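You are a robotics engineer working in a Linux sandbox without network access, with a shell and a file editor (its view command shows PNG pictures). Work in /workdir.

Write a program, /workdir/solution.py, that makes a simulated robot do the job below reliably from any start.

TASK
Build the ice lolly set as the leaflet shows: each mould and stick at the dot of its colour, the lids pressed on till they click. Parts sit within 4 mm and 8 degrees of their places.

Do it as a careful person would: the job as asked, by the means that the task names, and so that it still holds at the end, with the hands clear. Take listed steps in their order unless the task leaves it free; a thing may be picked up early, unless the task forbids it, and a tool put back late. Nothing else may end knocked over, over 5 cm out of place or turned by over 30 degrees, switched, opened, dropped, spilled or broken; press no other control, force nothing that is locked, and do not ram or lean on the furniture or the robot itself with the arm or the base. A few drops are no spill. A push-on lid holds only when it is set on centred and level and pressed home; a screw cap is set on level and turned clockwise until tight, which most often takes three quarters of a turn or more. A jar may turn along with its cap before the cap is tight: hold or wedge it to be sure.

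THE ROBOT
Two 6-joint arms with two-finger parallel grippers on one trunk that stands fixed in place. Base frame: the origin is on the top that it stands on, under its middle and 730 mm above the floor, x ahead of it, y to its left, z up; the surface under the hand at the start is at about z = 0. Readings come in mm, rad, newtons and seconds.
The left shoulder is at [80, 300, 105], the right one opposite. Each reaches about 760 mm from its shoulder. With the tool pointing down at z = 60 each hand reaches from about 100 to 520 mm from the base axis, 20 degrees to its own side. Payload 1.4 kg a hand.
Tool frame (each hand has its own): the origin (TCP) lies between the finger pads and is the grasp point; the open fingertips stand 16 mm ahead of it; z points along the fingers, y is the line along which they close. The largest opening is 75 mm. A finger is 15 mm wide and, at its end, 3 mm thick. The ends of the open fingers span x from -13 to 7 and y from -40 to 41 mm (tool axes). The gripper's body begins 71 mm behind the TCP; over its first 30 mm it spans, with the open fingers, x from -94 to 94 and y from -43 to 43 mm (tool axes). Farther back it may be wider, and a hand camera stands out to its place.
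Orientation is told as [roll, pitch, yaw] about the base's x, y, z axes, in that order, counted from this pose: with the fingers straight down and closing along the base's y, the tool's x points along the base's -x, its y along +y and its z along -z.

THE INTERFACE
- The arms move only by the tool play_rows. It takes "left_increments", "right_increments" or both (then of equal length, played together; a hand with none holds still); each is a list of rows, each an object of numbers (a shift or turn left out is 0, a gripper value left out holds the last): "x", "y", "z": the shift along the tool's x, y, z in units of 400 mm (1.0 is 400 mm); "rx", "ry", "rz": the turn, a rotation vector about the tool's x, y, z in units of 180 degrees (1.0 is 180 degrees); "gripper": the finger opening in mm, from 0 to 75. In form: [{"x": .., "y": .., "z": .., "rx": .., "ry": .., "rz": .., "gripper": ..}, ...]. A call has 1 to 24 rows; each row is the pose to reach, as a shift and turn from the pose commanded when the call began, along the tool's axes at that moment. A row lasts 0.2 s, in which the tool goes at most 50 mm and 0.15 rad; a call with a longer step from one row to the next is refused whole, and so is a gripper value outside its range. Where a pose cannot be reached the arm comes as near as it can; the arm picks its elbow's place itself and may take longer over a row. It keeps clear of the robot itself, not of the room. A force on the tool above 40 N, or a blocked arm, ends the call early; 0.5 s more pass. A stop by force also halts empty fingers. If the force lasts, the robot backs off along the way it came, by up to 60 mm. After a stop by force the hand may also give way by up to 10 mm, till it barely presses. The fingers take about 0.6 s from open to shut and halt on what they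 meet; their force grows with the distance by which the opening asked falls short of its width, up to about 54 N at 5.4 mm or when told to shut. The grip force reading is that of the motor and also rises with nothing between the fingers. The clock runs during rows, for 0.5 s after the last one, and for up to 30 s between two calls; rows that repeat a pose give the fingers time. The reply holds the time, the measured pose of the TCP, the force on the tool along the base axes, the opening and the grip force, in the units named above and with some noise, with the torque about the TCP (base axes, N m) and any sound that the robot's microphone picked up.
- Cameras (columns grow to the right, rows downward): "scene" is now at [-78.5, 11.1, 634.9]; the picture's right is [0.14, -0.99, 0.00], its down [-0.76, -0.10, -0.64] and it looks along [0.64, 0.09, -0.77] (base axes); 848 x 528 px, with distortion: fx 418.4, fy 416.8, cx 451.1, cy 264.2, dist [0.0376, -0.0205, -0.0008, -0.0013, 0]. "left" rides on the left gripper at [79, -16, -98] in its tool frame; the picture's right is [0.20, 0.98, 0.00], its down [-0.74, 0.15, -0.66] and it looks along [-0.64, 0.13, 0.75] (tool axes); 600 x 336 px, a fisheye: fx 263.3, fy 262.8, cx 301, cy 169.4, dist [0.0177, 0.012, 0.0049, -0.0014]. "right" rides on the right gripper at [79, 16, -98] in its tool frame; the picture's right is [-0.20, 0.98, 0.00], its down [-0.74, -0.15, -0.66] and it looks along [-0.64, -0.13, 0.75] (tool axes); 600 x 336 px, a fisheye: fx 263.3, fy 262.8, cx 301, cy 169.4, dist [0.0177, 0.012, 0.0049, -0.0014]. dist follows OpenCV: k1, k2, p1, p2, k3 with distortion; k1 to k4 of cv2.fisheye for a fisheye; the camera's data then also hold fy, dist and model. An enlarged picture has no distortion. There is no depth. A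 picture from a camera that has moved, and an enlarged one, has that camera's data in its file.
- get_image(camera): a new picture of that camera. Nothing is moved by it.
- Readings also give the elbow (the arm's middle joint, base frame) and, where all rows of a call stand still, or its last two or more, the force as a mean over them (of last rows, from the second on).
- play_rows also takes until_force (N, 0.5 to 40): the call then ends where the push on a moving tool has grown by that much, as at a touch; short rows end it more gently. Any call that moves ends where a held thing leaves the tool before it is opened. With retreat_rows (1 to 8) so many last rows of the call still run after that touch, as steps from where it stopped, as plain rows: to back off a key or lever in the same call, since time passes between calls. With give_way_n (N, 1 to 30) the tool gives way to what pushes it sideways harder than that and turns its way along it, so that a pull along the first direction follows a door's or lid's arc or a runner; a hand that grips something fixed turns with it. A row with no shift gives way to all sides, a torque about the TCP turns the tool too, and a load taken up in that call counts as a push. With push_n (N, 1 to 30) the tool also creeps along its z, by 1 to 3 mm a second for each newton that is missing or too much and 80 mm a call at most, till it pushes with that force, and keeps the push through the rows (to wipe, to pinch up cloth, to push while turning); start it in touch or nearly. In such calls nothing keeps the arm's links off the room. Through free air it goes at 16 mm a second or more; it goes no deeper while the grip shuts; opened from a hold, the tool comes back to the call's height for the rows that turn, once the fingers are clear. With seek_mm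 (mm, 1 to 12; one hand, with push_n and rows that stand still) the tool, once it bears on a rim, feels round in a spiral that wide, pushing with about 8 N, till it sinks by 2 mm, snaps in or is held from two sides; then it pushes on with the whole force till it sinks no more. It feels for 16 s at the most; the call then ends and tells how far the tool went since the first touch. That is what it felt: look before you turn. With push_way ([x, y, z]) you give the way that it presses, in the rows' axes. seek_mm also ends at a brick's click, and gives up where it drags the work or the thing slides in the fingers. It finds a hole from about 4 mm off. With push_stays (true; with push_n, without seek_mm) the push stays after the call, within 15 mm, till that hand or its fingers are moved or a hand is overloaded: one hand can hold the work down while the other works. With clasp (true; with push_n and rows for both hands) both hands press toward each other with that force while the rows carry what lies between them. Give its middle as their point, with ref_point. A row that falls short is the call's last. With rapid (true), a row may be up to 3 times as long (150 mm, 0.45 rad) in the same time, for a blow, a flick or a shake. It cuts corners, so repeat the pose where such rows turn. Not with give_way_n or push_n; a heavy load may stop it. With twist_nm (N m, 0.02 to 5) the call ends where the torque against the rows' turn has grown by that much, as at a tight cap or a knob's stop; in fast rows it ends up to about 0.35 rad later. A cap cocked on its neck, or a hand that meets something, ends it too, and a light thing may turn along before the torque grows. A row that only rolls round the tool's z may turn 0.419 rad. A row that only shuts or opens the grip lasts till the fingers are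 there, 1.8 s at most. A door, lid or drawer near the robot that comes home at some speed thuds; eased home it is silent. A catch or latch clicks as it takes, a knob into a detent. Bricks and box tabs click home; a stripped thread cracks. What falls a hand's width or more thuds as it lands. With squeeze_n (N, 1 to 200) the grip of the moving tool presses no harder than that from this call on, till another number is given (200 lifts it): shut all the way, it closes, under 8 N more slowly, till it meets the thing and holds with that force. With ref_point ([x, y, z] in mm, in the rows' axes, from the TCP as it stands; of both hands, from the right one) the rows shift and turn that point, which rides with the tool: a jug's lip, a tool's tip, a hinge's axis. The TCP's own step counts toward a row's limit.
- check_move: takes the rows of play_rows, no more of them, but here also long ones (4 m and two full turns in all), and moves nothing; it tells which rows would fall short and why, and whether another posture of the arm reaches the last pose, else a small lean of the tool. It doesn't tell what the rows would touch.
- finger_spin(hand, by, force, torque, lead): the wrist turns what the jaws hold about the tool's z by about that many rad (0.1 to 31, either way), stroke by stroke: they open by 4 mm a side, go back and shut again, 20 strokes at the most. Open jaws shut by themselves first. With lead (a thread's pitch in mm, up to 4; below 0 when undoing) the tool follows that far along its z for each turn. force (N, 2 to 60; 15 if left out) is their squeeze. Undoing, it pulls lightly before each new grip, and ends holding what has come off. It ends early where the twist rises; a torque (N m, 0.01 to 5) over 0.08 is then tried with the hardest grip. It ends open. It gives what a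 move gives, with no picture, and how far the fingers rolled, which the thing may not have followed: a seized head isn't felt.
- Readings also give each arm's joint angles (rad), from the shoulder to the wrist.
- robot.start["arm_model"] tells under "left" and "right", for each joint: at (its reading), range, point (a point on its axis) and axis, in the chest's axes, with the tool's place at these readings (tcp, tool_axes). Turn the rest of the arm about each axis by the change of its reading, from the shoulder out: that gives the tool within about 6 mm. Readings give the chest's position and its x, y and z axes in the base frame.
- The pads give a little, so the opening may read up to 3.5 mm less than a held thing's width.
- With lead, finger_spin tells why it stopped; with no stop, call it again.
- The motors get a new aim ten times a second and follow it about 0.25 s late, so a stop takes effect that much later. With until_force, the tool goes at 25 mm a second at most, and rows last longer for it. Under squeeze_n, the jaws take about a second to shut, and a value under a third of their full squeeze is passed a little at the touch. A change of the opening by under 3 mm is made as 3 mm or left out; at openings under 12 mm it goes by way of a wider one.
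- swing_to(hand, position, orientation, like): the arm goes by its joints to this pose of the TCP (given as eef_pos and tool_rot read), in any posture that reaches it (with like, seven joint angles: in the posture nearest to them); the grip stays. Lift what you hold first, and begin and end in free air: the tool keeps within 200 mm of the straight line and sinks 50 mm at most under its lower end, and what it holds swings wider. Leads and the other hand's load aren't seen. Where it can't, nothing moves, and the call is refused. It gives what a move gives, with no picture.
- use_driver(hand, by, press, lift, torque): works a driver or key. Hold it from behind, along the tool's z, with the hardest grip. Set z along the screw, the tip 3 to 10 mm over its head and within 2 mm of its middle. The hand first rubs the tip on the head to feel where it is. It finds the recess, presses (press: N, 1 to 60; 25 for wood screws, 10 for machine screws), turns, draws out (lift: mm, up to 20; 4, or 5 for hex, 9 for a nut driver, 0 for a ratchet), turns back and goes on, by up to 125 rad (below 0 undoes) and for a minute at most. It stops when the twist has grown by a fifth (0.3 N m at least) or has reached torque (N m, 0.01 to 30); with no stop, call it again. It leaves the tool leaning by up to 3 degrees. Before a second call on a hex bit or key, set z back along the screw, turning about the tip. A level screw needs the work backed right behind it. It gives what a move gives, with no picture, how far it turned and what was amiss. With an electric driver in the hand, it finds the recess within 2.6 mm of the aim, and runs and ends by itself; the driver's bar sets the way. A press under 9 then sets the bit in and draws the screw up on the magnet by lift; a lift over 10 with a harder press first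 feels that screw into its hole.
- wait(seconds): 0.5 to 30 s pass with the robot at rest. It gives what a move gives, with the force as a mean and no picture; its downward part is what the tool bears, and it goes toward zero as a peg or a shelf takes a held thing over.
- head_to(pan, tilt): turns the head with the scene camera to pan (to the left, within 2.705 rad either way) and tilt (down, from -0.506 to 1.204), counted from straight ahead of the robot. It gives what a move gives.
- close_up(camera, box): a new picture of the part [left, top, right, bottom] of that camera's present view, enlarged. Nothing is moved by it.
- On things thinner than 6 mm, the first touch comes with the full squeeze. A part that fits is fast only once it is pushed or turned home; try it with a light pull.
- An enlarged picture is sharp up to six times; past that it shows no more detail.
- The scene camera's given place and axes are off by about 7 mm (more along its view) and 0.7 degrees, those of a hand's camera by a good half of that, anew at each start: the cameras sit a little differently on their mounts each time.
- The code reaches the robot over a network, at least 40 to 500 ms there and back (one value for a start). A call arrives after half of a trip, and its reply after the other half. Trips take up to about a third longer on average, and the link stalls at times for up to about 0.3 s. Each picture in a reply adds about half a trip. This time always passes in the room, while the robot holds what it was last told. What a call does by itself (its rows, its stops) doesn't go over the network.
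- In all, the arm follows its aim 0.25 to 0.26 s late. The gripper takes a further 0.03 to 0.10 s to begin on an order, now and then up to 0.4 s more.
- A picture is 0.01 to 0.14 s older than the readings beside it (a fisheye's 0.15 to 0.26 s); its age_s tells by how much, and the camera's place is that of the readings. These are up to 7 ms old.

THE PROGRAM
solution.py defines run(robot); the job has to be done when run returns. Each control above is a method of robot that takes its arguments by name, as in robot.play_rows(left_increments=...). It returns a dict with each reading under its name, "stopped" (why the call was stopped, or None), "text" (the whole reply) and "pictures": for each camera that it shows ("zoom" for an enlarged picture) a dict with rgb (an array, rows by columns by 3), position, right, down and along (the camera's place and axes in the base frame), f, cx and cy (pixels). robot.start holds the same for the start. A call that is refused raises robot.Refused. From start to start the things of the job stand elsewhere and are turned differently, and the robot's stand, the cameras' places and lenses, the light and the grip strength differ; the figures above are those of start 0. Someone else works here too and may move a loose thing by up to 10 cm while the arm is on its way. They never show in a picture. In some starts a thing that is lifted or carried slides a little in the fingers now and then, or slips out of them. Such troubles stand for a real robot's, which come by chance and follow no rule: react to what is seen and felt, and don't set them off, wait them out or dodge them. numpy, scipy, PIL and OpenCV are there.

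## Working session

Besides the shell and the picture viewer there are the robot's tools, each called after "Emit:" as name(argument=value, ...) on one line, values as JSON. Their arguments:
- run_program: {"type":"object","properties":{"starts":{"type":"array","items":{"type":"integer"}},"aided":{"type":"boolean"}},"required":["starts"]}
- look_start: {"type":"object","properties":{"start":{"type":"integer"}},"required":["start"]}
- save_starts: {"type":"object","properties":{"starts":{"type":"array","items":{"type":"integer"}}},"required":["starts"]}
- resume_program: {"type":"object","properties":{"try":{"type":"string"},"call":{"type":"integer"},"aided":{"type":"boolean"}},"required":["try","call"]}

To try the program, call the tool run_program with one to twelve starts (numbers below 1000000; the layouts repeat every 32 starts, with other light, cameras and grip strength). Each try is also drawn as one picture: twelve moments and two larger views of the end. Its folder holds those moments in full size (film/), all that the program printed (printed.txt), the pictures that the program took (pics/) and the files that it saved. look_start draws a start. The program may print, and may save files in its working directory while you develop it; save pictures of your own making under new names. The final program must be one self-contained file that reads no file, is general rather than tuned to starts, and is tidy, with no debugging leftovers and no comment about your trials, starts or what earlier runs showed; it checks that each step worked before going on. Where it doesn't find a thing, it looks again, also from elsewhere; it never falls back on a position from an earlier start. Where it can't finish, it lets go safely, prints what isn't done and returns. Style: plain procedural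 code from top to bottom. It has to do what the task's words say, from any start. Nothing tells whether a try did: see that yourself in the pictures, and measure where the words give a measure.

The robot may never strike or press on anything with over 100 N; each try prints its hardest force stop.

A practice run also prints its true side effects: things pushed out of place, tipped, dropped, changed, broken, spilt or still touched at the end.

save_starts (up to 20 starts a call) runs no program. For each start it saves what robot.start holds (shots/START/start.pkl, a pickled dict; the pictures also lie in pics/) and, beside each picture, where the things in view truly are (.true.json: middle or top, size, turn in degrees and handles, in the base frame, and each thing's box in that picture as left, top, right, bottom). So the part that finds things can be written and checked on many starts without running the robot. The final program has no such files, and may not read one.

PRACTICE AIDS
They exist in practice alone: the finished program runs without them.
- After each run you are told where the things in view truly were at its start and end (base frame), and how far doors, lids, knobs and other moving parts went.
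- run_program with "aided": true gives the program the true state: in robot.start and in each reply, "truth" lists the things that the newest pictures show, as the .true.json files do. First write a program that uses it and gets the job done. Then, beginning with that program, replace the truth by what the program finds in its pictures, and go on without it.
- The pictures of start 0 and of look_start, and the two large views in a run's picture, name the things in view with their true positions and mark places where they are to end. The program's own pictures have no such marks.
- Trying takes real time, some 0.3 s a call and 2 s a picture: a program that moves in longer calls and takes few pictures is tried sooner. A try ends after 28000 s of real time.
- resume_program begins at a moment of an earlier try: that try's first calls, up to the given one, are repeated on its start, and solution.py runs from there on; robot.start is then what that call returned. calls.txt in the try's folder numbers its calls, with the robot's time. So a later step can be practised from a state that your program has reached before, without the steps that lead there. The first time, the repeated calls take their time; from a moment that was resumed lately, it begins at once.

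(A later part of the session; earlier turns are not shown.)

```bash
cd /workdir; cat src/p3_arm.py src/p4_vision.py
```

```text
# ---------------------------------------------------------------- the arms

SIDE = {"left": 1, "right": -1}
FINGERS_DOWN = spin(Y, np.pi)
# Joints here: shoulder yaw, shoulder pitch, elbow, wrist pitch, wrist swing, wrist roll.
JOINT_AXES = np.array([Z, Y, Y, Y, X, Z])
JOINT_PLACES = [pose((60, 0, 105)), pose((20, 0, 0)), pose((0, 0, 264), -Y * np.pi / 2),
                pose((245, 0, 60), -Y * np.pi / 2), pose((0, 0, -74)), pose()]
TOOL_PLACE = pose((-44, 0, -166.3), Y * np.pi)
JOINT_LOW = np.array([-2.0, -1.2, 0.035, -1.535, -1.4, -2.059])
JOINT_HIGH = np.array([2.0, 2.059, 2.7, 1.535, 1.4, 2.059])
STIFFNESS = np.array([80, 80, 80, 10, 10, 10.0])                  # N m a rad
PLAY = np.array([0.14, 0.03, 0.02, 0.04, 0.08, 0.05]) * DEG       # how far a link trails its motor
SAG = np.array([0, 0.05, 0.05, 0.35, 0.5, 0]) * DEG               # its bend for each N m of weight
LINK_MASSES = [(1, 1.2, (0, 0, 132)), (2, 1.0, (130, 0, 55)), (3, 0.45, (20, 0, -60)), (4, 0.4, (0, 0, -20)),
               (5, 0.6, (0, 0, -80))]


def link_poses(q, hand):
    """The poses of the six links and of the tool; q may hold many postures."""
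    T, links = pose(Y * 300 * SIDE[hand]), []
    for k in range(6):
        T = T @ JOINT_PLACES[k] @ spin(JOINT_AXES[k], q[..., k])
        links.append(T)
    return np.stack(links + [T @ TOOL_PLACE], -3)


def tool_pose(q, hand):
    return link_poses(q, hand)[..., 6, :, :]


def joints_for(T, hand):
    """The joint angles that put the tool at T; out of reach, the elbow's lies beyond its range."""
    wrist = T @ inv(TOOL_PLACE)
    place = wrist[..., :3, 3] - JOINT_PLACES[0][:3, 3] - Y * 300 * SIDE[hand]
    yaw = heading(place)
    M = spin(Z, -yaw) @ wrist
    pitch = np.arctan2(M[..., 0, 2], M[..., 2, 2])
    out, up = norm(place[..., :2], axis=-1) - 20 + 74 * np.sin(pitch), place[..., 2] + 74 * np.cos(pitch)
    forearm = np.hypot(245, 60)
    cosine = (out ** 2 + up ** 2 - 264 ** 2 - forearm ** 2) / (2 * 264 * forearm)
    bend = np.arccos(np.clip(cosine, -1, 1))
    shoulder = np.arctan2(out, up) - np.arctan2(forearm * np.sin(bend), 264 + forearm * np.cos(bend))
    elbow = np.where(cosine < 0.96, bend + np.arctan2(60, 245), -1.0)
    return np.stack([yaw, shoulder, elbow, (pitch - shoulder - elbow) % (2 * np.pi) - np.pi,
                     np.arcsin(np.clip(-M[..., 1, 2], -1, 1)), np.arctan2(M[..., 1, 0], M[..., 1, 1])], -1)


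def joint_room(q):
    """How far the joints are from their nearest end."""
    return np.minimum(q - JOINT_LOW, JOINT_HIGH - q).min(-1)


def joint_torques(links, point, force):
    """The torques (N m) that a force at a point gives about the six joints."""
    axes = np.einsum("jab,jb->ja", links[:6, :3, :3], JOINT_AXES)
    return (np.cross(point - links[:6, :3, 3], force) * axes).sum(1) / 1000


def sag_at(q, hand):
    links = link_poses(q, hand)
    return SAG * sum(joint_torques(links, carry(links[k], at), -9.81 * mass * Z) * (np.arange(6) <= k)
                     for k, mass, at in LINK_MASSES)


def link_angles(arm, T):
    """The angles at which the links truly stand when the tool is at T."""
    return joints_for(inv(arm.fix) @ T, arm.hand)


def motor_angles(arm, angles):
    """The readings at which the links stand at these angles, apart from the joints' play."""
    return angles - arm.zero - sag_at(angles, arm.hand)


def note_tool(arm, read):
    """Takes in a reading of the tool's pose, and works out where the arm truly is."""
    q = joints_for(read, arm.hand)
    arm.trail = np.clip(arm.trail - (q - arm.q), -PLAY, PLAY)
    arm.q = q
    arm.angles = q + arm.zero + arm.trail + sag_at(q, arm.hand)
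    arm.T = arm.fix @ tool_pose(arm.angles, arm.hand)
    if arm.held is not None:
        arm.held.T = arm.T @ arm.grasp


def read_tool(reply, hand):
    roll, pitch, yaw = reply[hand + "_tool_rot"]
    return pose(reply[hand + "_eef_pos"], Z * yaw) @ spin(Y, pitch) @ spin(X, roll) @ FINGERS_DOWN


def camera_pose(picture):
    u, _, v = np.linalg.svd(np.array([picture["right"], picture["down"], picture["along"]]).T)
    out = pose(picture["position"])
    out[:3, :3] = u @ v
    return out


def new_arm(start, hand):
    read = read_tool(start, hand)
    q, mount = joints_for(read, hand), inv(read) @ camera_pose(start["pictures"][hand])
    return Record(hand=hand, q=q, angles=q, command=q, T=read, opening=start[hand + "_opening"], zero=np.zeros(6),
                  trail=np.zeros(6), stand=np.eye(4), fix=np.eye(4), told_mount=mount, mount=mount,
                  held=None, grasp=None)


def leaning(place, yaw, tilt):
    """The tool at a place, its fingers leaning by tilt toward the heading yaw, the camera behind."""
    return pose(place, Z * yaw) @ spin(Y, -tilt) @ FINGERS_DOWN


def finger_shape(side):
    """A wedge whose pad lies at y = 0. Its sections: z, how far back it reaches along x, its thickness."""
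    sections = [(-68, -104, 31), (-44, -88, 24), (-26, -51, 14), (-12, -36, 7), (-3, -27, 5), (5, -17, 4),
                (11, -9, 3.5), (16, -2, 3)]
    boxes = [(low[0], high[0], 7 - (low[1] + high[1]) / 2, low[2], 3.5 + (low[1] + high[1]) / 4, side * low[2] / 2)
             for low, high in zip(sections, sections[1:])]
    rings = [square(z, 9 - back, thick + 1, ((7 + back) / 2, side * thick / 2)) for z, back, thick in sections]
    return shape(boxes, [loft(rings)])


for _side in (1, -1):
    SHAPES["finger", _side] = finger_shape(_side)
    SHAPES["palm", _side] = shape([(-92, -60, 112, 94, -46, 0), (-114, -80, 30, 36, -86, 0), (-200, -88, 66, 66, -45, 0),
                                   (-126, -108, 100, 18, 30, -10 * _side), (-131, -92, 39, 39, 89, -16 * _side)])
SHAPES["wrist"] = shape([(-115, -35, 125, 80, -32, 0), (-45, 40, 80, 85)])
SHAPES["forearm"] = shape([(20, 100, 300, 80, 120, 0)])
SHAPES["upper arm"] = shape([(0, 300, 90, 90)])


def arm_parts(arm, links, opening):
    """The arm's parts as things, from the fingers up; links may hold many postures."""
    tool = links[..., 6, :, :]
    parts = [thing(("finger", side), T=tool @ pose(Y * side * opening / 2)) for side in (1, -1)]
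    parts.append(thing(("palm", SIDE[arm.hand]), T=tool))
    return parts + [thing(kind, T=links[..., k, :, :]) for k, kind in ((3, "wrist"), (2, "forearm"), (1, "upper arm"))]


def parts_now(arm):
    return arm_parts(arm, arm.fix @ link_poses(arm.angles, arm.hand), arm.opening)


# ---------------------------------------------------------------- pictures

# For each colour: the middle and half width of its hues, and its least and greatest saturation.
COLOURS = {"red": (4, 12, 0.58, 2), "orange": (28.5, 8.5, 0.68, 2), "yellow": (47, 9.5, 0.62, 2),
           "green": (97, 30, 0.42, 2), "purple": (275, 27, 0.33, 2), "blue": (215, 14, 0.38, 2),
           "pink": (337, 22, 0.22, 0.7)}
LOLLIES = ["purple", "yellow", "red", "orange", "green"]


def likeness(image, colour):
    """For each pixel, from 0 to 1, how much it is of this colour."""
    hue, saturation, value = np.moveaxis(cv2.cvtColor(image, cv2.COLOR_RGB2HSV), -1, 0)
    if colour == "white":
        return np.clip((0.28 - saturation) / 0.18, 0, 1) * np.clip(value - 0.05, 0, 1)
    middle, width, least, most = COLOURS[colour]
    off = np.abs((hue - middle + 180) % 360 - 180)
    return (np.clip((width - off) / 3 + 0.5, 0, 1) * np.clip((saturation - least) / 0.1 + 0.5, 0, 1)
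            * np.clip((most - saturation) / 0.1 + 0.5, 0, 1) * np.clip((value - 0.03) / 0.05, 0, 1))


def project(view, points):
    """The pixels of points that are given in the camera's axes."""
    lens, k = view.lens, view.lens.get("dist")
    if lens.get("model") == "fisheye":
        out = np.hypot(points[..., 0], points[..., 1]) + 1e-9
        angle = np.minimum(np.arctan2(out, points[..., 2]), 1.8)
        scale = angle * np.polyval(np.r_[k[::-1], 1], angle ** 2) / out
        x, y = points[..., 0] * scale, points[..., 1] * scale
    else:
        depth = np.maximum(points[..., 2], 1.0)
        x, y = points[..., 0] / depth, points[..., 1] / depth
        if k is not None:
            r2 = np.minimum(x * x + y * y, 2.5)
            scale = 1 + k[0] * r2 + k[1] * r2 ** 2 + k[4] * r2 ** 3
            x, y = (x * scale + 2 * k[2] * x * y + k[3] * (r2 + 2 * x * x),
                    y * scale + 2 * k[3] * x * y + k[2] * (r2 + 2 * y * y))
    return np.stack([lens["f"] * x + lens["cx"], lens.get("fy", lens["f"]) * y + lens["cy"]], -1)


def pixels(view, points):
    return project(view, carry(inv(view.T), points))


def in_picture(view, uv, border=4):
    rows, columns = view.image.shape[:2]
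    return (uv >= border).all(-1) & (uv[..., 0] < columns - border) & (uv[..., 1] < rows - border)


def colours_at(view, uv):
    uv = uv.astype(np.float32)
    return cv2.remap(view.image, uv[..., 0], uv[..., 1], cv2.INTER_LINEAR, borderMode=cv2.BORDER_REPLICATE)


def sight_line(view, uv):
    """The direction in which the camera sees a pixel, or each of many."""
    flat = np.zeros(np.shape(uv))
    for _ in range(8):
        angle = norm(flat, axis=-1, keepdims=True) * (view.lens.get("model") == "fisheye")
        ray = np.concatenate([flat * np.sinc(angle / np.pi), np.cos(angle)], -1)
        flat = flat + (uv - project(view, ray)) / view.lens["f"]
    return unit(ray) @ view.T[:3, :3].T


def at_height(view, uv, z):
    ray = sight_line(view, uv)
    return view.T[:3, 3] + ray * (z - view.T[2, 3]) / np.minimum(ray[..., 2:], -0.05)


def pixels_per_mm(view, point):
    return view.lens["f"] / norm(point - view.T[:3, 3])


def new_view(job, camera, picture):
    """A picture with its colour cast taken out, and where its camera truly was."""
    image = cv2.GaussianBlur(picture["rgb"].astype(np.float32), (0, 0), 0.8)
    if camera not in job.white:
        darkest = image.min(2)
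        job.white[camera] = image[darkest > np.percentile(darkest, 97)].mean(0)
    view = Record(camera=camera, lens={k: v for k, v in picture.items() if k != "rgb"}, image=image / job.white[camera])
    if camera == "scene":
        view.T = job.scene_fix @ camera_pose(picture)
    else:
        arm = job.arms[camera]
        note_tool(arm, camera_pose(picture) @ inv(arm.told_mount))
        view.T = arm.T @ arm.mount
    view.robot = [part for arm in job.arms.values() for part in parts_now(arm)[:3 if arm.hand == camera else 6]]
    job.lenses.setdefault(camera, view)
    return view


def wide_view(job, camera):
    return new_view(job, camera, job.robot.get_image(camera=camera)["pictures"][camera])


def close_view(job, camera, points, border=6):
    """An enlarged picture of the part of the camera's view that holds these points."""
    whole = job.lenses[camera]
    T = job.scene_T if camera == "scene" else job.arms[camera].T @ job.arms[camera].mount
    uv = project(whole, carry(inv(T), points))
    size = np.array(whole.image.shape[1::-1])
    low, high = np.clip(uv.min(0) - border, 0, size), np.clip(uv.max(0) + border, 0, size)
    half = np.maximum((high - low) / 2, size / 11 if camera == "scene" else 36)
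    middle = np.clip((low + high) / 2, half, size - half)
    box = [int(round(v)) for v in (*(middle - half), *(middle + half))]
    return new_view(job, camera, job.robot.close_up(camera=camera, box=box)["pictures"]["zoom"])


# ---------------------------------------------------------------- fitting shapes to pictures

def behind(view, points, things, slack=0.3):
    """Which points (in the camera's axes) lie behind one of the things."""
    out = np.zeros(len(points), bool)
    far = norm(points, axis=1)
    rays = (points / far[:, None]).astype(np.float32)
    to_camera = inv(view.T)
    for item in things:
        M = to_camera @ item.T
        middle = carry(M, item.shape.middle)
        along = rays @ middle
        near = np.flatnonzero(~out & (middle @ middle - along ** 2 < item.shape.radius ** 2)
                              & (far > along - item.shape.radius))
        if len(near):
            a, b, c = np.moveaxis(carry(M, item.shape.faces), 1, 0)
            planes = np.array([np.cross(a, b), np.cross(b, c), np.cross(c, a)])
            volume = (planes[0] * c).sum(1)
            facing = volume < -1e-6
            sides = rays[near] @ planes[:, facing].transpose(0, 2, 1).astype(np.float32)
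            inside = (sides <= 0).all(0) & (sides.sum(0) * (far[near, None] - slack) < volume[facing])
            out[near] = inside.any(1)
    return out


def edge_points(view, item, scene, spacing):
    """Points along the edges of the item that this view shows, with their normals in the picture.

    At a border (1) the item's colour ends along the normal, or begins (-1).
    """
    M = inv(view.T) @ item.T
    edges = item.shape.edges
    start, end = carry(M, edges[:, 0]), carry(M, edges[:, 1])
    left, right = edges[:, 2] @ M[:3, :3].T, edges[:, 3] @ M[:3, :3].T
    left_seen, right_seen = (left * start).sum(1) < 0, (right * start).sum(1) < 0
    convex = (np.cross(left, right) * (end - start)).sum(1) > -1e-6
    outline = (left_seen != right_seen) & convex
    crease = left_seen & right_seen & ((left * right).sum(1) < 0.8)
    length = np.minimum(norm(project(view, end) - project(view, start), axis=1), 1500)
    count = np.where((outline | crease) & (start[:, 2] > 15) & (end[:, 2] > 15), length / spacing + 0.6, 0).astype(int)
    k = np.repeat(np.arange(len(edges)), count)
    share = (np.arange(len(k)) - np.repeat(np.cumsum(count) - count, count) + 0.5) / count[k]
    points = start[k] + (end - start)[k] * share[:, None]
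    keep = in_picture(view, project(view, points)) & (carry(inv(M), points)[:, 2] > item.sunk)
    points, k = points[keep], k[keep]
    keep = ~behind(view, points + 0.05 * (left + right)[k], [item] + [s for s in scene if s is not item] + view.robot)
    points, k = points[keep], k[keep]
    uv = project(view, points)
    way = unit(end - start)[k] * np.where(left_seen[k], 1, -1)[:, None]
    along = unit(project(view, points + 0.01 * way) - uv)
    normal = np.stack([-along[:, 1], along[:, 0]], 1)
    slope = np.stack([((project(view, points + 0.01 * axis) - uv) * normal).sum(1) for axis in (X, Y, Z)], 1) / 0.01
    beyond = 20 * (points + 2.5 * slope / (slope ** 2).sum(1, keepdims=True))
    alike = behind(view, beyond, [item] + [s for s in scene if s.colour == item.colour and s is not item])
    outline, lighter = outline[k] & ~alike, np.where(crease[k], (right - left)[k] @ view.T[2, :3], 0)
    border = outline * 1.0
    if item.colour == "white":     # only its upper faces look white
        upper = np.where(left_seen[:, None], left, right)[k] @ view.T[2, :3] > 0.3
        border = border * upper - np.sign(lighter) * (np.abs(lighter) > 0.7) * convex[k]
    return Record(points=carry(view.T, points), uv=uv, along=along, normal=normal, slope=slope @ view.T[:3, :3].T,
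                  outline=outline, lighter=lighter, border=border)


def seek_edges(view, found, colour, reach, rough):
    """For each edge point: how far along its normal the picture shows that edge, and how surely."""
    steps = np.arange(-int(2.5 * reach) - 6, int(2.5 * reach) + 7)
    across = found.uv[:, None] + steps[:, None] * found.normal[:, None]
    line = sum(colours_at(view, across + side * found.along[:, None]) for side in (-1.5, 0, 1.5)) / 3
    own = likeness(line, colour)
    inner, outer = (own[:, :-6] + own[:, 1:-5]) / 2, (own[:, 6:] + own[:, 5:-1]) / 2
    ending = (inner - outer) * found.border[:, None]
    if rough:
        change = np.maximum(ending, 0) + 0.3 * (own[:, 2:-4] - own[:, 4:-2]) * found.border[:, None]
        sure = np.clip(2.5 * ending - 0.3, 0, 1)
    else:
        step = line[:, 4:-2] - line[:, 2:-4]
        change = norm(step, axis=2)
        wrong_way = step.sum(2) * found.lighter[:, None] * (np.abs(found.lighter[:, None]) > 0.25) < 0
        within = np.clip(np.minimum(inner, outer) * (3 if colour == "white" else 1), 0, 1) * np.where(wrong_way, 0.2, 0.7)
        fitting = np.where(found.outline[:, None], np.clip(0.15 + 1.5 * (inner - outer), 0, 1),
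                           np.maximum(within, np.minimum(2 * ending, 1)))
        sure = fitting * np.clip(change / (norm(line[:, 3:-3], axis=2) + 0.15) / 0.07 - 0.25, 0, 1)
    before, here, after = change[:, :-2], change[:, 1:-1], change[:, 2:]
    place = steps[4:-4] + np.clip(0.5 * (before - after) / np.minimum(before - 2 * here + after, -1e-9), -1, 1)
    sure = sure[:, 1:-1] * ((here > before) & (here >= after))
    best = (sure * np.sqrt(np.abs(here)) * np.exp(-0.5 * (place / reach) ** 2)).argmax(1)
    rows = np.arange(len(best))
    return place[rows, best], sure[rows, best]


def freedom(members, frame, doubt):
    """Things and views that may move as one, along the axes of frame, by about doubt."""
    return Record(members=members, frame=frame.copy(), doubt=np.array(doubt, float), moved=np.zeros(6))


def fit(views, targets, freedoms, scene, reaches=(2, 1.2, 0.7, 0.4, 0.3), rough=()):
    """Moves the freedoms' members till the targets' edges lie on those of the views.

    Each round looks as far as its reach (mm); the rough rounds come first and go by colour alone.
    Each target gets the length of its outline in view (seen), the share of it that was found (match),
    and the length of all its edges found less that of the outline missed (support).
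    """
    # Besides, the outlines in each view may all lie a little too far in or out.
    weight = np.concatenate([f.doubt for f in freedoms] + [np.full(len(views), 0.4)]) ** -2
    for number, reach in enumerate(tuple(rough) + tuple(reaches)):
        rows, tally = [(np.zeros((0, len(weight))),) + (np.zeros(0),) * 5], []
        for view in views:
            for item in targets:
                scale = pixels_per_mm(view, middle_of(item))
                spacing = np.clip(scale * item.shape.radius / 16, 3, 9) * (1.5 if number < len(rough) else 1)
                found = edge_points(view, item, scene, spacing)
                if len(found.uv) < 4:
                    continue
                window = np.clip(reach * scale, 1.0, 60)
                miss, sure = seek_edges(view, found, item.colour, window, number < len(rough))
                slopes = []
                for f in freedoms:
                    sign = any(m is item for m in f.members) - any(m is view for m in f.members)
                    lever = np.cross(found.points - f.frame[:3, 3], found.slope)
                    slopes += [sign * found.slope @ f.frame[:3, :3], sign * lever @ f.frame[:3, :3]]
                slopes += [found.border[:, None] * (other is view) for other in views]
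                noise = (0.4 ** 2 + (0.08 * scale) ** 2 + (0.4 * window) ** 2) * 20 / spacing
                rows.append((np.hstack(slopes), miss, sure, *np.outer([noise, window, 0.8 + 0.3 * scale], miss * 0 + 1)))
                tally.append((item, found.border != 0, spacing / scale))
        slopes, miss, sure, noise, window, tolerance = (np.concatenate(column) for column in zip(*rows))
        moved, step = np.concatenate([f.moved for f in freedoms] + [np.zeros(len(views))]), np.zeros(len(weight))
        for _ in range(5):
            trust = sure / noise / (1 + ((miss - slopes @ step) / window) ** 2) ** 2
            knowledge = slopes.T @ (slopes * trust[:, None])
            step = np.linalg.solve(knowledge + np.diag(weight), slopes.T @ (trust * miss) - weight * moved)
        for k, f in enumerate(freedoms):
            f.moved = f.moved + step[6 * k:6 * k + 6]
            motion = nudge(f.frame, step[6 * k:6 * k + 6])
            f.frame = motion @ f.frame
            for member in f.members:
                member.T = motion @ member.T
    hit, first = (np.abs(miss - slopes @ step) < tolerance) & (sure > 0.25), 0
    for item in targets:
        item.match = item.seen = item.support = 0.0
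    for item, outline, length in tally:
        own, first = hit[first:first + len(outline)], first + len(outline)
        item.match += length * (outline & own).sum()
        item.seen += length * outline.sum()
        item.support += length * (own.sum() - (outline & ~own).sum())
    for item in targets:
        item.match /= max(item.seen, 10)
```

```bash
cd /workdir; cat src/p5_survey.py src/p6_motion.py
```

```text
# ---------------------------------------------------------------- finding things

WANTED = ({"blue": ["deck", "frame", "frame"]} | {colour: ["mould", "stick"] for colour in LOLLIES}
          | {"pink": ["filler"], "white": ["lid"] * 5})


def everything(job):
    return job.fixtures + [job.base] + job.parts


def outlines(view, item):
    """The convex pieces of the item's silhouette."""
    lumps = [carry(inv(view.T) @ item.T, lump) for lump in item.shape.lumps]
    return [cv2.convexHull(project(view, lump).astype(np.float32))[:, 0] for lump in lumps if lump[:, 2].min() > 10]


def painted(pieces, size, scale=1.0, corner=0):
    canvas = np.zeros(size, np.uint8)
    for piece in pieces:
        cv2.fillConvexPoly(canvas, np.int32(16 * np.clip((piece + 0.5) * scale - 0.5 - corner, -9999, 9999)), 1, shift=4)
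    return canvas


def covered(view, things, size, scale=1.0):
    return painted([piece for item in things for piece in outlines(view, item)], size, scale)


def evidence(view, colour, known, place, grain=1.6):
    """A map with pixels of about grain mm: 1 where the colour shows and no known thing explains it,
    -1 where it does not show, 0 where something may hide it. Also the map's scale."""
    scale = min(1.0, 1 / (grain * pixels_per_mm(view, place)))
    image = cv2.resize(view.image, None, fx=scale, fy=scale, interpolation=cv2.INTER_AREA)
    own = likeness(image, colour)
    if colour == "white":
        window = np.ones((int(45 * scale * pixels_per_mm(view, place)) | 1,) * 2)
        own = np.clip((own - np.maximum(cv2.morphologyEx(own, cv2.MORPH_OPEN, window), 0.4)) / 0.25, 0, 1)
    hidden = covered(view, [item for item in known if item.colour] + view.robot, own.shape, scale)
    alike = [item for item in known if item.colour == colour] + view.robot * (colour == "white")
    explained = cv2.dilate(covered(view, alike, own.shape, scale), np.ones((3, 3)))
    other = np.max([likeness(image, name) for name in COLOURS if name != colour], 0)
    against = (1 - own) * (1 - np.maximum(0.9 * hidden, 0.6 * other))
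    return ((own - against) * (1 - explained)).astype(np.float32), scale


def blobs(view, mask, height, least, most=np.inf):
    """The mask's patches of a fitting area (mm2), the largest first: each as its middle and corners at this height."""
    _, _, stats, middles = cv2.connectedComponentsWithStats(mask.astype(np.uint8))
    found = []
    for (left, top, width, rows, area), middle in zip(stats[1:], middles[1:]):
        if area >= 4:
            points = at_height(view, np.vstack([middle, (left, top) + np.mgrid[:2, :2].reshape(2, 4).T * (width, rows)]), height)
            found.append((area / pixels_per_mm(view, points[0]) ** 2, points))
    return [points for area, points in sorted(found, key=lambda pair: -pair[0]) if least < area < most]


def row_of_dots(view):
    """The colours and places of five dots in an even row, or None."""
    spots = [(colour, points[0]) for colour in LOLLIES
             for points in blobs(view, likeness(view.image, colour) > 0.4, PLATE, 12, 260)]
    places = np.array([place for _, place in spots]).reshape(-1, 3)
    rows = []
    for first, last in zip(*np.nonzero(np.abs(norm(places[:, None] - places, axis=2) - 160) < 35)):
        gaps = norm(np.linspace(places[first], places[last], 5)[:, None] - places, axis=2)
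        colours = [spots[k][0] for k in gaps.argmin(1)]
        if len(set(colours)) == 5 and gaps.min(1).max() < 5:
            rows.append((gaps.min(1).max(), colours, places[gaps.argmin(1)]))
    return min(rows, key=lambda row: row[0])[1:] if rows else None


def base_under(places):
    """The pose of the base whose dots, from the first seat to the last, lie at these places."""
    T = pose(places.mean(0), Z * heading(places[-1] - places[0]))
    return T @ pose((-np.mean(SEATS), -DOT_ROW, -PLATE))


def dots_on(base, colours):
    return [thing("dot", colour, base.T @ pose((x, DOT_ROW, PLATE + 0.1))) for colour, x in zip(colours, SEATS)]


def base_by_dots(job, view):
    found = row_of_dots(view)
    if found is None or job.dots not in (found[0], found[0][::-1]):
        return None
    return base_under(found[1] if found[0] == job.dots else found[1][::-1])


def find_base(job):
    """Finds the base and the order of its dots; as it lies level on the table, it puts the scene camera right."""
    wide = wide_view(job, "scene")
    job.scene_T = wide.T
    found = row_of_dots(wide)
    if found is None:
        return False
    view = close_view(job, "scene", carry(base_under(found[1]), square(0, 345, 170, (-20, DOT_ROW))))
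    told, trials = view.T, []
    for way in (1, -1):
        base, view.T = thing("base", "white", base_under(found[1][::way])), told
        marks = dots_on(base, found[0][::way])
        fit([view], [base] + marks, [freedom([base] + marks, base.T, spread(20, 0.01, 0.002, 3)),
                                     freedom([view], told, spread(5, 6, 0.5, 0.5))], [], (3, 2, 1.5, 1, 0.7, 0.4, 0.3))
        trials.append((base.support, found[0][::way], base, view.T))
    _, job.dots, job.base, job.scene_T = max(trials, key=lambda trial: trial[0])
    job.scene_fix = job.scene_T @ inv(told) @ job.scene_fix
    return job.base.match > 0.4


def find_room(job, view):
    """The walls and the leaflet, from the line along which the table's wood ends."""
    hue, saturation, _ = np.moveaxis(cv2.cvtColor(view.image, cv2.COLOR_RGB2HSV), -1, 0)
    wood = ((np.abs(hue - 25) < 22) & (saturation > 0.24)).astype(np.uint8)
    wood = cv2.morphologyEx(wood, cv2.MORPH_OPEN, np.ones((9, 5)))
    columns = np.flatnonzero(wood.any(0))
    rows = wood.argmax(0)[columns]
    free = covered(view, view.robot, wood.shape)[rows, columns] == 0
    feet = at_height(view, np.c_[columns, rows - 0.5][free], 0)
    feet = rest = feet[norm(feet, axis=1) < 1100]
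    ways = spin(Z, np.arange(-120, 120, 0.25) * DEG)[:, :3, 0]
    while len(rest) > 40:
        votes = np.array([np.bincount((np.clip(rest @ way, 0, 1200) / 3).astype(int), minlength=401) for way in ways])
        votes = (votes[:, 1:] + votes[:, :-1])[:, 100:]
        k, step = np.unravel_index(votes.argmax(), votes.shape)
        if votes.max() < 30:
            break
        beyond = rest @ ways[k] - 3 * (step + 101)
        line, rest = rest[np.abs(beyond) <= 3.01], rest[np.abs(beyond) > 12]
        T = pose(line.mean(0), Z * heading(ways[k]))
        if (carry(inv(T), feet)[:, 0] > 60).sum() < 25:
            job.room.append(thing("wall", T=T))
        else:
            middle = np.percentile(carry(inv(T), line)[:, 1], (3, 97)).mean()
            leaflet = thing("leaflet", "white", T @ pose(Y * middle, Y * 30 * DEG))
            fit([view], [leaflet], [freedom([leaflet], T, (2, 30, 1, 0.003, 0.1, 0.01))], [], (4, 2), (25, 15, 8))
            if leaflet.match > 0.3:
                job.fixtures.append(leaflet)


def bring_down(view, item, level):
    """Slides the item along the camera's line of sight till it stands at this level."""
    ray = unit(middle_of(item) - view.T[:3, 3])
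    item.T = pose(ray * (level - corners_of(item)[:, 2].min()) / min(ray[2], -0.3)) @ item.T


def level_under(job, item):
    """The height of the table, or of the tray, under the item."""
    for tray in job.fixtures:
        off = carry(inv(tray.T), middle_of(item)) - tray.shape.middle
        if tray.kind.endswith("tray") and (np.abs(off) < tray.shape.half)[:2].all():
            return tray.T[2, 3] if tray.kind.startswith(item.kind) else TRAY
    return 0


def put_on_its_level(job, view, item):
    for _ in range(2):
        level = level_under(job, item)
        if abs(corners_of(item)[:, 2].min() - level) < 25:
            bring_down(view, item, level)


def find_trays(job, view):
    """Each tray lies where the things that it holds show it to be."""
    sticks = [item for item in job.parts if item.kind == "stick" and item.T[2, 2] > 0.95]
    for stick in sticks:
        bring_down(view, stick, TRAY)
    feet, trials = np.array([middle_of(stick) for stick in sticks]), []
    for a, b in np.ndindex(len(feet), len(feet)):
        for k in range(-2, 3) if feet[b, 0] - feet[a, 0] > 80 else ():
            T = pose((*feet[a, :2], TRAY), Z * heading(feet[b] - feet[a])) @ pose(X * HOLDER_PITCH * k)
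            holders = carry(T, np.outer(np.arange(-2, 3) * HOLDER_PITCH, X))
            trials.append((np.minimum(norm((holders[:, None] - feet)[..., :2], axis=2).min(1), 10).sum(), T))
    if trials:
        job.fixtures.append(thing("stick tray", T=min(trials, key=lambda trial: trial[0])[1]))
    for deck in job.parts:
        if deck.kind == "deck":
            bring_down(view, deck, RAILS)
            job.fixtures.append(thing("deck tray", T=pose((*middle_of(deck)[:2], RAILS), Z * heading(deck.T[:3, 0]))))
    for item in job.parts:
        put_on_its_level(job, view, item)


def resting(kind, colour, rest, yaw, place):
    """A thing that rests this way on a level face, its middle above this place."""
    item = thing(kind, colour, spin(Z, yaw) @ rest)
    item.T = pose(place - (*middle_of(item)[:2], corners_of(item)[:, 2].min())) @ item.T
    item.sunk = KINDS[kind].sunk if rest is UPRIGHT else -1
    return item


def guesses(view, colour, kinds, known, place, floor):
    """Things of these kinds that might rest near the place, each where its silhouette explains most."""
    weights, scale = evidence(view, colour, known, place)
    weights = np.pad(weights, 30)
    found = []
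    for kind in kinds:
        for rest in KINDS[kind].rests:
            trials = []
            for yaw in np.linspace(0, 2 * np.pi, 96 if kind == "deck" else 24, endpoint=False):
                item = resting(kind, colour, rest, yaw, Z * floor)
                height = middle_of(item)[2]
                item.T = pose(at_height(view, pixels(view, place), height) - Z * height) @ item.T
                pieces = outlines(view, item)
                if not pieces:
                    continue
                corner = np.floor(np.vstack(pieces).min(0) * scale) - 1
                size = np.int32(np.vstack(pieces).max(0) * scale - corner)[::-1] + 2
                if (size > weights.shape).any():
                    continue
                scores = cv2.matchTemplate(weights, np.float32(painted(pieces, size, scale, corner)), cv2.TM_CCORR)
                _, score, _, best = cv2.minMaxLoc(scores)
                moved = pixels(view, middle_of(item)) + (best - corner - 30) / scale
                item.T = pose(at_height(view, moved, height) - middle_of(item)) @ item.T
                trials.append((score, item))
            trials.sort(key=lambda trial: -trial[0])
            for score, item in trials:
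                if not any(alike_poses(kind, item.T, other.T, 12, 25 * DEG) for _, other in found if other.kind == kind):
                    found.append((score, item))
    found.sort(key=lambda trial: -trial[0])
    return [item for score, item in found[:8] if score > max(0.7 * found[0][0], 25)]


def alike_poses(kind, A, B, distance, angle):
    """Whether a thing of this kind would look much the same at both poses."""
    middle, same = SHAPES[kind].middle, np.array(KINDS[kind].same)
    cosine = (np.einsum("ab,kab->k", (inv(B) @ A)[:3, :3], same[:, :3, :3]).max() - 1) / 2
    return norm(carry(A, middle) - carry(B, middle)) < distance and cosine > np.cos(angle)


def upright_frame(item):
    return pose(middle_of(item))


def identify(job, view, colour, kinds, place):
    """The thing of one of these kinds that the view shows near the place, or None."""
    known = everything(job)
    for floor, tilt in ((5, 3), (5, 15), (60, 15)):
        trials = guesses(view, colour, kinds, known, place, floor)
        for item in trials:
            fit([view], [item], [freedom([item], upright_frame(item), spread(15, 8 + tilt, tilt, 12))], known,
                (2, 1.2, 0.7, 0.4), (8, 5, 3))
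        best = max(trials, key=lambda item: item.support, default=None)
        if best is None or (best.match > 0.65 and best.seen > 1.8 * best.shape.radius):
            return best
    return None


def missing(job, colour):
    kinds = list(WANTED[colour])
    for item in job.parts:
        if item.colour == colour:
            kinds.remove(item.kind)
    return kinds


def on_table(job, place):
    """Whether the place is within the arms' reach and this side of the walls and the leaflet."""
    solid = [item for item in job.room + job.fixtures if item.kind in ("wall", "leaflet")]
    return norm(np.abs(place[:2]) - (60, 300)) < 750 and clearance(np.r_[place, 0][None], solid) > -25


def survey(job, camera):
    """Looks for the parts that are not yet known."""
    wide, zooms = wide_view(job, camera), []
    middle = at_height(wide, np.array(wide.image.shape[1::-1]) / 2, 0)
    for colour in list(WANTED) * 2:
        tried = []
        while missing(job, colour):
            weights, _ = evidence(wide, colour, everything(job), middle, grain=0.01)
            patches = [points for points in blobs(wide, weights > 0.3, 25, 90, 30000) if on_table(job, points[0])
                       and all(norm(points[0] - place) > 10 for place in tried)]
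            if not patches or len(tried) > 5:
                break
            place = patches[0][0]
            around = patches[0][1:] + 22 * unit(patches[0][1:] - place)
            view = next((zoom for zoom in zooms if in_picture(zoom, pixels(zoom, around)).all()), None)
            if view is None:
                view = close_view(job, camera, around)
                zooms.append(view)
            item = identify(job, view, colour, sorted(set(missing(job, colour))), place)
            if item is None:
                tried.append(place)
            else:
                put_on_its_level(job, view, item)
                job.parts.append(item)


# ---------------------------------------------------------------- keeping clear

def ball_gaps(balls, things, most=40.0):
    """How far each ball (x, y, z, radius) is from the nearest of the things."""
    flat = balls.reshape(-1, 4).astype(np.float32)
    gaps = np.full(len(flat), most, np.float32)
    for item in things:
        M = inv(item.T).astype(np.float32)
        local = flat[:, :3] @ M[:3, :3].T + M[:3, 3]
        outside = np.abs(local - np.float32(item.shape.middle)) - np.float32(item.shape.half)
        near = np.flatnonzero(np.maximum(np.maximum(outside[:, 0], outside[:, 1]), outside[:, 2]) - flat[:, 3] < gaps)
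        local, least = local[near].T, gaps[near] + flat[near, 3]
        for middle, half in zip(np.float32(item.shape.box_middles), np.float32(item.shape.box_halves)):
            outside = np.abs(local - middle[:, None]) - half[:, None]
            least = np.minimum(least, norm(np.maximum(outside, 0), axis=0) + np.minimum(outside.max(0), 0))
        gaps[near] = least - flat[near, 3]
    return gaps.reshape(balls.shape[:-1])


def clearance(balls, things, most=40.0):
    return ball_gaps(balls, things, most).min(-1)
```

```bash
cd /workdir; cat dev/emu.py dev/s1.py dev/base.py dev/e7.py dev/mk.sh dev/t6.py; cat shots/0/pics/*scene*.true.json | head -c 3000
```

```text
import pickle,numpy as np,cv2,sys,time,os,json
os.system('cat /workdir/src/p*.py > /workdir/dev/lib.py') if not os.environ.get('NOBUILD') else 0
import lib as S, mont
np.set_printoptions(precision=1,suppress=True,linewidth=170)
class Emu:
    def __init__(s,run):
        s.L=pickle.load(open(run+'/log.pkl','rb')); s.start=s.L[0]['start']; s.wide=s.L[1]['pic']; s.tiles=[l['pic'] for l in s.L[4:]]; s.n=0
    def get_image(s,camera): return dict(pictures={camera:s.wide})
    def close_up(s,camera,box):
        s.n+=1; v=S.Record(lens=s.wide,T=np.eye(4)); r=S.sight_line(v,np.array([box[:2],box[2:]],float)); r=r[:,:2]/r[:,2:]
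        f=min(848/(r[1,0]-r[0,0]),527/(r[1,1]-r[0,1])); c=np.array([424,263.5])-f*r.mean(0)
        u,w=np.meshgrid(np.arange(848.),np.arange(527.)); P=np.stack([(u-c[0])/f,(w-c[1])/f,u*0+1],-1)
        uv=S.project(v,P).astype(np.float32); out=ref=cv2.remap(s.wide['rgb'],uv[...,0],uv[...,1],cv2.INTER_CUBIC); best=np.zeros(u.shape)
        for t in s.tiles:
            uv=S.project(S.Record(lens=t),P).astype(np.float32); m=np.minimum(np.minimum(uv[...,0],846-uv[...,0]),np.minimum(uv[...,1],525-uv[...,1]))
            if (m>best).any():
                im=cv2.remap(t['rgb'],uv[...,0],uv[...,1],cv2.INTER_CUBIC); g=ref[m>0].mean()/im[m>0].mean()
                out=np.where((m>best)[...,None],np.clip(im*g,0,255),out); best=np.maximum(m,best)
        return dict(pictures=dict(zoom=dict({k:s.wide[k] for k in('position','right','down','along')},rgb=out.astype(np.uint8),f=f,cx=c[0],cy=c[1])))
def newjob(e):
    job=S.Record(robot=e,arms={h:S.new_arm(e.start,h) for h in S.SIDE},white={},lenses={},scene_fix=np.eye(4),parts=[],fixtures=[],room=[S.thing('table',T=np.eye(4)),S.thing('post',T=np.eye(4))])
    for h,a in job.arms.items(): S.note_tool(a,S.read_tool(e.L[1]['r'],h))
    return job
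def overlay(view,things,scale=1,scene=None):
    im=cv2.resize((255*np.clip(view.image/np.percentile(view.image,99.5),0,1)**.75).astype(np.uint8)[...,::-1],None,fx=scale,fy=scale,interpolation=cv2.INTER_CUBIC)
    for t in things:
        if len(t.shape.edges): P=S.edge_points(view,t,[x for x in scene or things if x.kind not in('wall','table','post')],3).uv
        else:
            for o in S.outlines(view,t) if t.kind not in('wall','table','post') else []: cv2.polylines(im,[np.int32(o*scale)],True,(255,255,0),1)
            P=S.pixels(view,S.carry(t.T,np.outer(np.arange(-600,600,10),S.Y))) if t.kind=='wall' else []
        for u,v in P: cv2.circle(im,(int(((u+.5)*scale-.5)*16),int(((v+.5)*scale-.5)*16)),10,(0,0,255),-1,cv2.LINE_AA,4)
    return im
def tilt(t): return np.degrees(np.arccos(np.clip(t.T[2,2],-1,1)))
def say(t): return f"{t.colour} {t.kind} {S.middle_of(t)} yaw {np.degrees(S.heading(t.T[:3,1]))-90:.0f} tilt {tilt(t):.0f} m {getattr(t,'match',0):.2f} seen {getattr(t,'seen',0):.0f}"
from emu import *
oi=S.identify
def idf(job,view,colour,kinds,place):
    r=oi(job,view,colour,kinds,place)
    if r is None:
        print('  none',colour,kinds,place,[say(g) for g in last[:2]])
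    return r
og=S.guesses
def gs(*a):
    global last
    r=og(*a)
    if a[-1]==5: last=r
    return r
S.identify=idf; S.guesses=gs
for run in sys.argv[1:]:
    e=Emu(run); job=newjob(e); t=time.time()
    print(S.find_base(job),job.dots,say(job.base))
    w=S.wide_view(job,'scene'); S.find_room(job,w); print(time.time()-t,[(f.kind,f.T[:3,3]) for f in job.room[2:]+job.fixtures])
    S.survey(job,'scene'); S.find_trays(job,w); print(time.time()-t,e.n)
    for p in job.parts: print(say(p))
    cv2.imwrite('/workdir/tmp/a.png',overlay(w,S.everything(job)+job.room,2))
import numpy as np, time, pickle, cv2
from scipy.spatial.transform import Rotation as Rot
np.set_printoptions(precision=2,suppress=True,linewidth=170)
DOWN=np.diag([-1.,1,-1])
def rv(v): return Rot.from_rotvec(v).as_matrix()
def rx(a): return rv([a,0,0])
def ry(a): return rv([0,a,0])
def rz(a): return rv([0,0,a])
def logr(R): return Rot.from_matrix(R).as_rotvec()
def pose(R=np.eye(3),p=(0,0,0)):
    T=np.eye(4);T[:3,:3]=R;T[:3,3]=p;return T
inv=np.linalg.inv
def read_pose(r,h): return pose(Rot.from_euler('xyz',r[h+'_tool_rot']).as_matrix()@DOWN,r[h+'_eef_pos'])
SIDE={'left':1,'right':-1}
# q: yaw(+z), shoulder, elbow, wrist pitch, wrist side(+x), roll(+z)
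def from_reading(j,h):
    s=SIDE[h]; return np.array([-s*j[0],j[1],j[3],j[4],s*(j[5]-np.pi/2),s*j[6]])
def frames(q,h):
    T=pose(rz(q[0]),(60,300*SIDE[h],105)); out=[T]
    T=T@pose(ry(q[1]),(20,0,0)); out.append(T)
    T=T@pose(ry(q[2]-np.pi/2),(0,0,264)); out.append(T)
    T=T@pose(ry(q[3]-np.pi/2),(245,0,60)); out.append(T)
    T=T@pose(rx(q[4]),(0,0,-74)); out.append(T)
    T=T@pose(rz(q[5])); out.append(T)
    T=T@pose(DOWN,(-44,0,-166.3)); out.append(T)
    return out
def fk(q,h): return frames(q,h)[-1]
LO=np.array([-2.5,-1.535,0.035,-1.535,-1.535,-2.059]);HI=np.array([2.5,2.059,3.054,1.535,1.535,2.059])
def ik(T,h):
    w=T[:3,3]-166.3*T[:3,2]-44*T[:3,0]-[60,300*SIDE[h],105]
    a=np.arctan2(w[1],w[0]); M=rz(-a)@T[:3,:3]@DOWN
    side=np.arcsin(np.clip(-M[1,2],-1,1)); p=np.arctan2(M[0,2],M[2,2]); roll=np.arctan2(M[1,0],M[1,1])
    r=np.hypot(w[0],w[1])-20+74*np.sin(p); z=w[2]+74*np.cos(p)
    L=np.hypot(245,60); d=np.hypot(r,z); c=(d*d-264**2-L*L)/(2*264*L)
    if abs(c)>1: return None
    b=np.arccos(c); sh=np.arctan2(r,z)-np.arctan2(L*np.sin(b),264+L*np.cos(b))
    el=b+np.arctan2(60,245)
    return np.array([a,sh,el,p+np.pi-sh-el,side,roll])
def margin(T,h):
    q=ik(T,h)
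    return -9 if q is None else min((q-LO).min(),(HI-q).min())
def tool(p,yaw=0,tilt=0):
    """fingers lean toward azimuth yaw by tilt (degrees)"""
    return pose(rz(np.radians(yaw))@ry(-np.radians(tilt))@DOWN,p)
class Rig:
    def __init__(s,robot):
        s.robot=robot; s.r=robot.start; s.cmd={h:read_pose(s.r,h) for h in SIDE}; s.log=[]; s.n=0
    def now(s,h): return read_pose(s.r,h)
    def rows(s,h,Ts,grip=None,**k):
        for i in range(0,len(Ts),24):
            rows=[]
            for T in Ts[i:i+24]:
                D=inv(s.cmd[h])@T; v=logr(D[:3,:3])/np.pi; t=D[:3,3]/400
                row=dict(x=t[0],y=t[1],z=t[2],rx=v[0],ry=v[1],rz=v[2])
                if grip is not None: row['gripper']=grip
                rows.append(row)
            s.r=s.robot.play_rows(**{h+'_increments':rows},**k); s.cmd[h]=T
            if s.r['stopped']:
                s.cmd[h]=s.now(h); break
        return s.r
    def line(s,h,T,step=25,grip=None,hold=0,**k):
        A=s.cmd[h]; v=logr(A[:3,:3].T@T[:3,:3]); n=int(max(1,np.ceil(np.linalg.norm(T[:3,3]-A[:3,3])/step),np.ceil(np.linalg.norm(v)/0.12)))
        return s.rows(h,[pose(A[:3,:3]@rv(v*i/n),A[:3,3]+(T[:3,3]-A[:3,3])*i/n) for i in range(1,n+1)]+[T]*hold,grip,**k)
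    def joint(s,h,T,grip=None):
        a=ik(s.cmd[h],h); b=ik(T,h); assert margin(T,h)>0,(b,)
        for n in range(1,200):
            Ts=[fk(a+(b-a)*i/n,h) for i in range(n+1)]
            if all(np.linalg.norm(A[:3,3]-B[:3,3])<40 and np.linalg.norm(logr(A[:3,:3].T@B[:3,:3]))<0.13 for A,B in zip(Ts,Ts[1:])): break
        return s.rows(h,Ts[1:],grip)
    def keep(s,p,tag,**more):
        s.log.append(dict(tag=tag,pic=p,r={k:v for k,v in s.r.items() if k not in('pictures','text','arm_model')},**more)); return p
    def pic(s,cam,tag=''):
        r=s.robot.get_image(camera=cam); return s.keep(r['pictures'][cam],tag,cam=cam,truth=r.get('truth'))
    def zoom(s,cam,box,tag=''):
        r=s.robot.close_up(camera=cam,box=[int(round(b)) for b in box]); return s.keep(r['pictures']['zoom'],tag,cam=cam,box=box,truth=r.get('truth'))
    def save(s): pickle.dump(s.log,open('log.pkl','wb'))
def project(p,P):
    P=np.asarray(P,float); c=(P-p['position'])@np.array([p['right'],p['down'],p['along']]).T
    x=c[...,0]/c[...,2];y=c[...,1]/c[...,2]
    if p.get('model')=='fisheye':
        r=np.hypot(c[...,0],c[...,1])+1e-9;t=np.arctan2(r,c[...,2]);k=p['dist'];td=t*(1+k[0]*t**2+k[1]*t**4+k[2]*t**6+k[3]*t**8)
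        x=c[...,0]*td/r;y=c[...,1]*td/r
    elif 'dist' in p:
        k=p['dist'];r2=x*x+y*y;g=1+k[0]*r2+k[1]*r2*r2+k[4]*r2**3
        x,y=x*g+2*k[2]*x*y+k[3]*(r2+2*x*x),y*g+k[2]*(r2+2*y*y)+2*k[3]*x*y
    return np.stack([p['f']*x+p['cx'],p.get('fy',p['f'])*y+p['cy']],-1)
def box_at(p,P,times):
    H,W=p['rgb'].shape[:2]; u,v=project(p,P); w=W/times/2;h=H/times/2
    u=np.clip(u,w,W-w);v=np.clip(v,h,H-h)
    return [u-w,v-h,u+w,v+h]
def aim(h,P,dist,yaw,tilt,roll=0):
    """tool pose whose camera looks at P from dist"""
    R=tool((0,0,0),yaw,tilt)[:3,:3]@rz(np.radians(roll)); s=SIDE[h]
    c=np.array([79,-16*s,-98.]); a=np.array([-0.64,0.13*s,0.75]); d=np.array([-0.74,0.15*s,-0.66])
    v=a-0.3*d; v/=np.linalg.norm(v)
    return pose(R,np.array(P,float)-R@(c+dist*v))
def run(robot):
    g=Rig(robot)
    g.log.append(dict(tag='start',start=robot.start))
    g.r=robot.head_to(pan=0,tilt=0.9)
    for h in SIDE:
        q=ik(g.cmd[h],h); q[1]=-0.6; q[3]=1.45
        g.joint(h,fk(q,h))
    g.r=robot.wait(seconds=0.5)
    g.pic('scene'); g.pic('left'); g.pic('right')
    for y in (120,230):
        for x in (130,320,510):
            g.zoom('scene',[x,y,x+241,y+150])
    g.save()
#!/bin/bash
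cd /workdir/dev; cat "$@" | grep -v '^from base import' > /workdir/solution.py
from fit0 import *
from scipy.optimize import least_squares
import sys
MASS=[(1,1.2,(0,0,132)),(2,1.0,(130,0,55)),(3,0.45,(20,0,-60)),(4,0.4,(0,0,-20)),(5,0.6,(0,0,-80))]
AX=[(0,0,1),(0,1,0),(0,1,0),(0,1,0),(1,0,0),(0,0,1)]
def grav(q,h):
    F=frames(q,h); t=np.zeros(6)
    for j in range(6):
        for k,m,c in MASS:
            if k>=j: t[j]+=np.cross(app(F[k],np.array(c,float))-F[j][:3,3],[0,0,-9.81e-3*m])@(F[j][:3,:3]@AX[j])
    return t
for run in sys.argv[1:]:
  out,B=pickle.load(open(f'kin_{run}.pkl','rb'))
  for h in SIDE:
    O=[o for o in out if o['h']==h and o['inl']>0.6]
    for o in O:
        o['T']=read_pose(o['r'],h); o['q']=ik(o['T'],h); o['g']=grav(o['q'],h); o['M']=inv(o['T'])@o['C0']; o['dir']=np.sign(o['q']-o['q0'])
    M=O[0]['M']; c=B[:3,3]
    def res(x,use):
        R=[]
        for o in O:
            dq=x[:6]+use[0]*x[18:24]*o['g']+use[1]*x[24:30]*o['dir']+use[2]*x[30:36]*(o['q']-[0,.4,1.3,1.2,0,0])
            C=twist(x[12:18],c)@fk(o['q']+dq,h)@M@twist(x[6:12],np.zeros(3)); D=o['C']@inv(C); t=o['T'][:3,3]
            R.append(np.r_[app(D,t)-t,np.degrees(logr(D[:3,:3]))*3])
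        return np.array(R)
    pr=np.r_[[.04]*6,[3]*3,[.006]*3,[.7,.7,.3],[.001,.001,.006],[.02]*6,[.01]*6,[.02]*6]
    for use in [(0,0,0),(1,0,0),(1,1,0),(1,1,1)]:
        s=least_squares(lambda x:np.r_[res(x,use).ravel()/0.4,x/pr],np.zeros(36),x_scale=pr); R=res(s.x,use); x=s.x
        print(run,h,use,'rms mm',R[:,:3].std(0),'deg',R[:,3:].std(0)/3)
        if use[1]: print('    off',np.degrees(x[:6]),'mount',x[6:9],np.degrees(x[9:12]),'\n    sag',np.degrees(x[18:24]),'lash',np.degrees(x[24:30]),'gain',np.degrees(x[30:36]))
    print('   cmd err',np.std([o['T'][:3,3]-o['cmd'][:3,3] for o in O],0),np.degrees(np.std([o['q']-ik(o['cmd'],h) for o in O],0)),np.degrees(np.mean([(o['q']-ik(o['cmd'],h))*o['dir'] for o in O],0)))
{"time_s": 0.0, "things": [{"name": "lolly stand base", "centre": [322.0, 51.0, 13.0], "size": [296.0, 90.0, 26.0], "yaw": -81.0, "tilt": 0, "foot_top_z": [0.0, 26.0], "box": [376, 297, 550, 346]}, {"name": "end frame", "centre": [370.0, -266.0, 43.0], "size": [8.0, 56.0, 68.0], "yaw": 0.0, "tilt": 0, "foot_top_z": [9.0, 77.0], "box": [628, 292, 672, 318]}, {"name": "end frame", "centre": [435.0, -266.0, 43.0], "size": [8.0, 56.0, 68.0], "yaw": 0.0, "tilt": 0, "foot_top_z": [9.0, 77.0], "box": [623, 263, 664, 289]}, {"name": "mould deck", "centre": [340.0, -170.0, 24.0], "size": [286.0, 56.0, 6.0], "yaw": 0.0, "tilt": 0, "foot_top_z": [21.0, 27.0], "box": [570, 257, 619, 403]}, {"name": "lolly mould", "centre": [379.0, 516.0, 38.0], "size": [22.0, 40.0, 75.0], "yaw": 46.0, "tilt": 0, "foot_top_z": [0.0, 75.0]}, {"name": "lolly stick", "centre": [393.0, 344.0, 58.0], "size": [10.0, 24.0, 98.0], "yaw": 0.0, "tilt": 1, "foot_top_z": [9.0, 107.0], "box": [297, 237, 316, 263]}, {"name": "lolly mould", "centre": [540.0, 356.0, 11.0], "size": [22.0, 40.0, 75.0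], "yaw": 164.0, "tilt": 87, "foot_top_z": [-3.0, 24.0], "box": [322, 204, 346, 236]}, {"name": "lolly stick", "centre": [287.0, 344.0, 58.0], "size": [10.0, 24.0, 98.0], "yaw": 0.0, "tilt": 1, "foot_top_z": [9.0, 107.0], "box": [273, 283, 295, 311]}, {"name": "lolly mould", "centre": [295.0, 473.0, 38.0], "size": [22.0, 40.0, 75.0], "yaw": -112.0, "tilt": 0, "foot_top_z": [0.0, 75.0]}, {"name": "lolly stick", "centre": [449.0, 344.0, 58.0], "size": [10.0, 24.0, 98.0], "yaw": 0.0, "tilt": 1, "foot_top_z": [9.0, 107.0], "box": [310, 215, 325, 242]}, {"name": "lolly mould", "centre": [394.0, 418.0, 47.0], "size": [22.0, 40.0, 75.0], "yaw": 0.0, "tilt": 0, "foot_top_z": [9.0, 84.0], "box": [258, 239, 288, 271]}, {"name": "lolly stick", "centre": [341.0, 344.0, 58.0], "size": [10.0, 24.0, 98.0], "yaw": 0.0, "tilt": 1, "foot_top_z": [9.0, 107.0], "box": [286, 258, 306, 285]}, {"name": "lolly mould", "centre": [208.0, 483.0, 38.0], "size": [22.0, 40.0, 75.0], "yaw": -105.0, "tilt": 0, "foot_top_z": [0.0, 75.0], "box": [165, 318, 202, 361]}, {"name": "lolly stick", "centre": [233.0, 344.0, 58.0], "size": [10.0, 24.0, 98.0], "yaw": 0.0, "tilt": 1, "foot_top_z": [9.0, 107.0], "box": [258, 311, 283, 338]}, {"name": "lolly filler", "centre": [392.0, -364.0, 32.0], "size": [38.0, 38.0, 64.0], "yaw": -83.0, "tilt": 0, "foot_top_z": [0.0, 64.0], "box": [693, 285, 726, 319]}, {"name": "drip lid", "centre": [286.0, 266.0, 17.0], "size": [28.0, 48.0, 15.0], "yaw": 0.0, "tilt": 0, "foot_top_z": [9.0, 24.0], "box": [322, 311, 354, 330]}]}
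```

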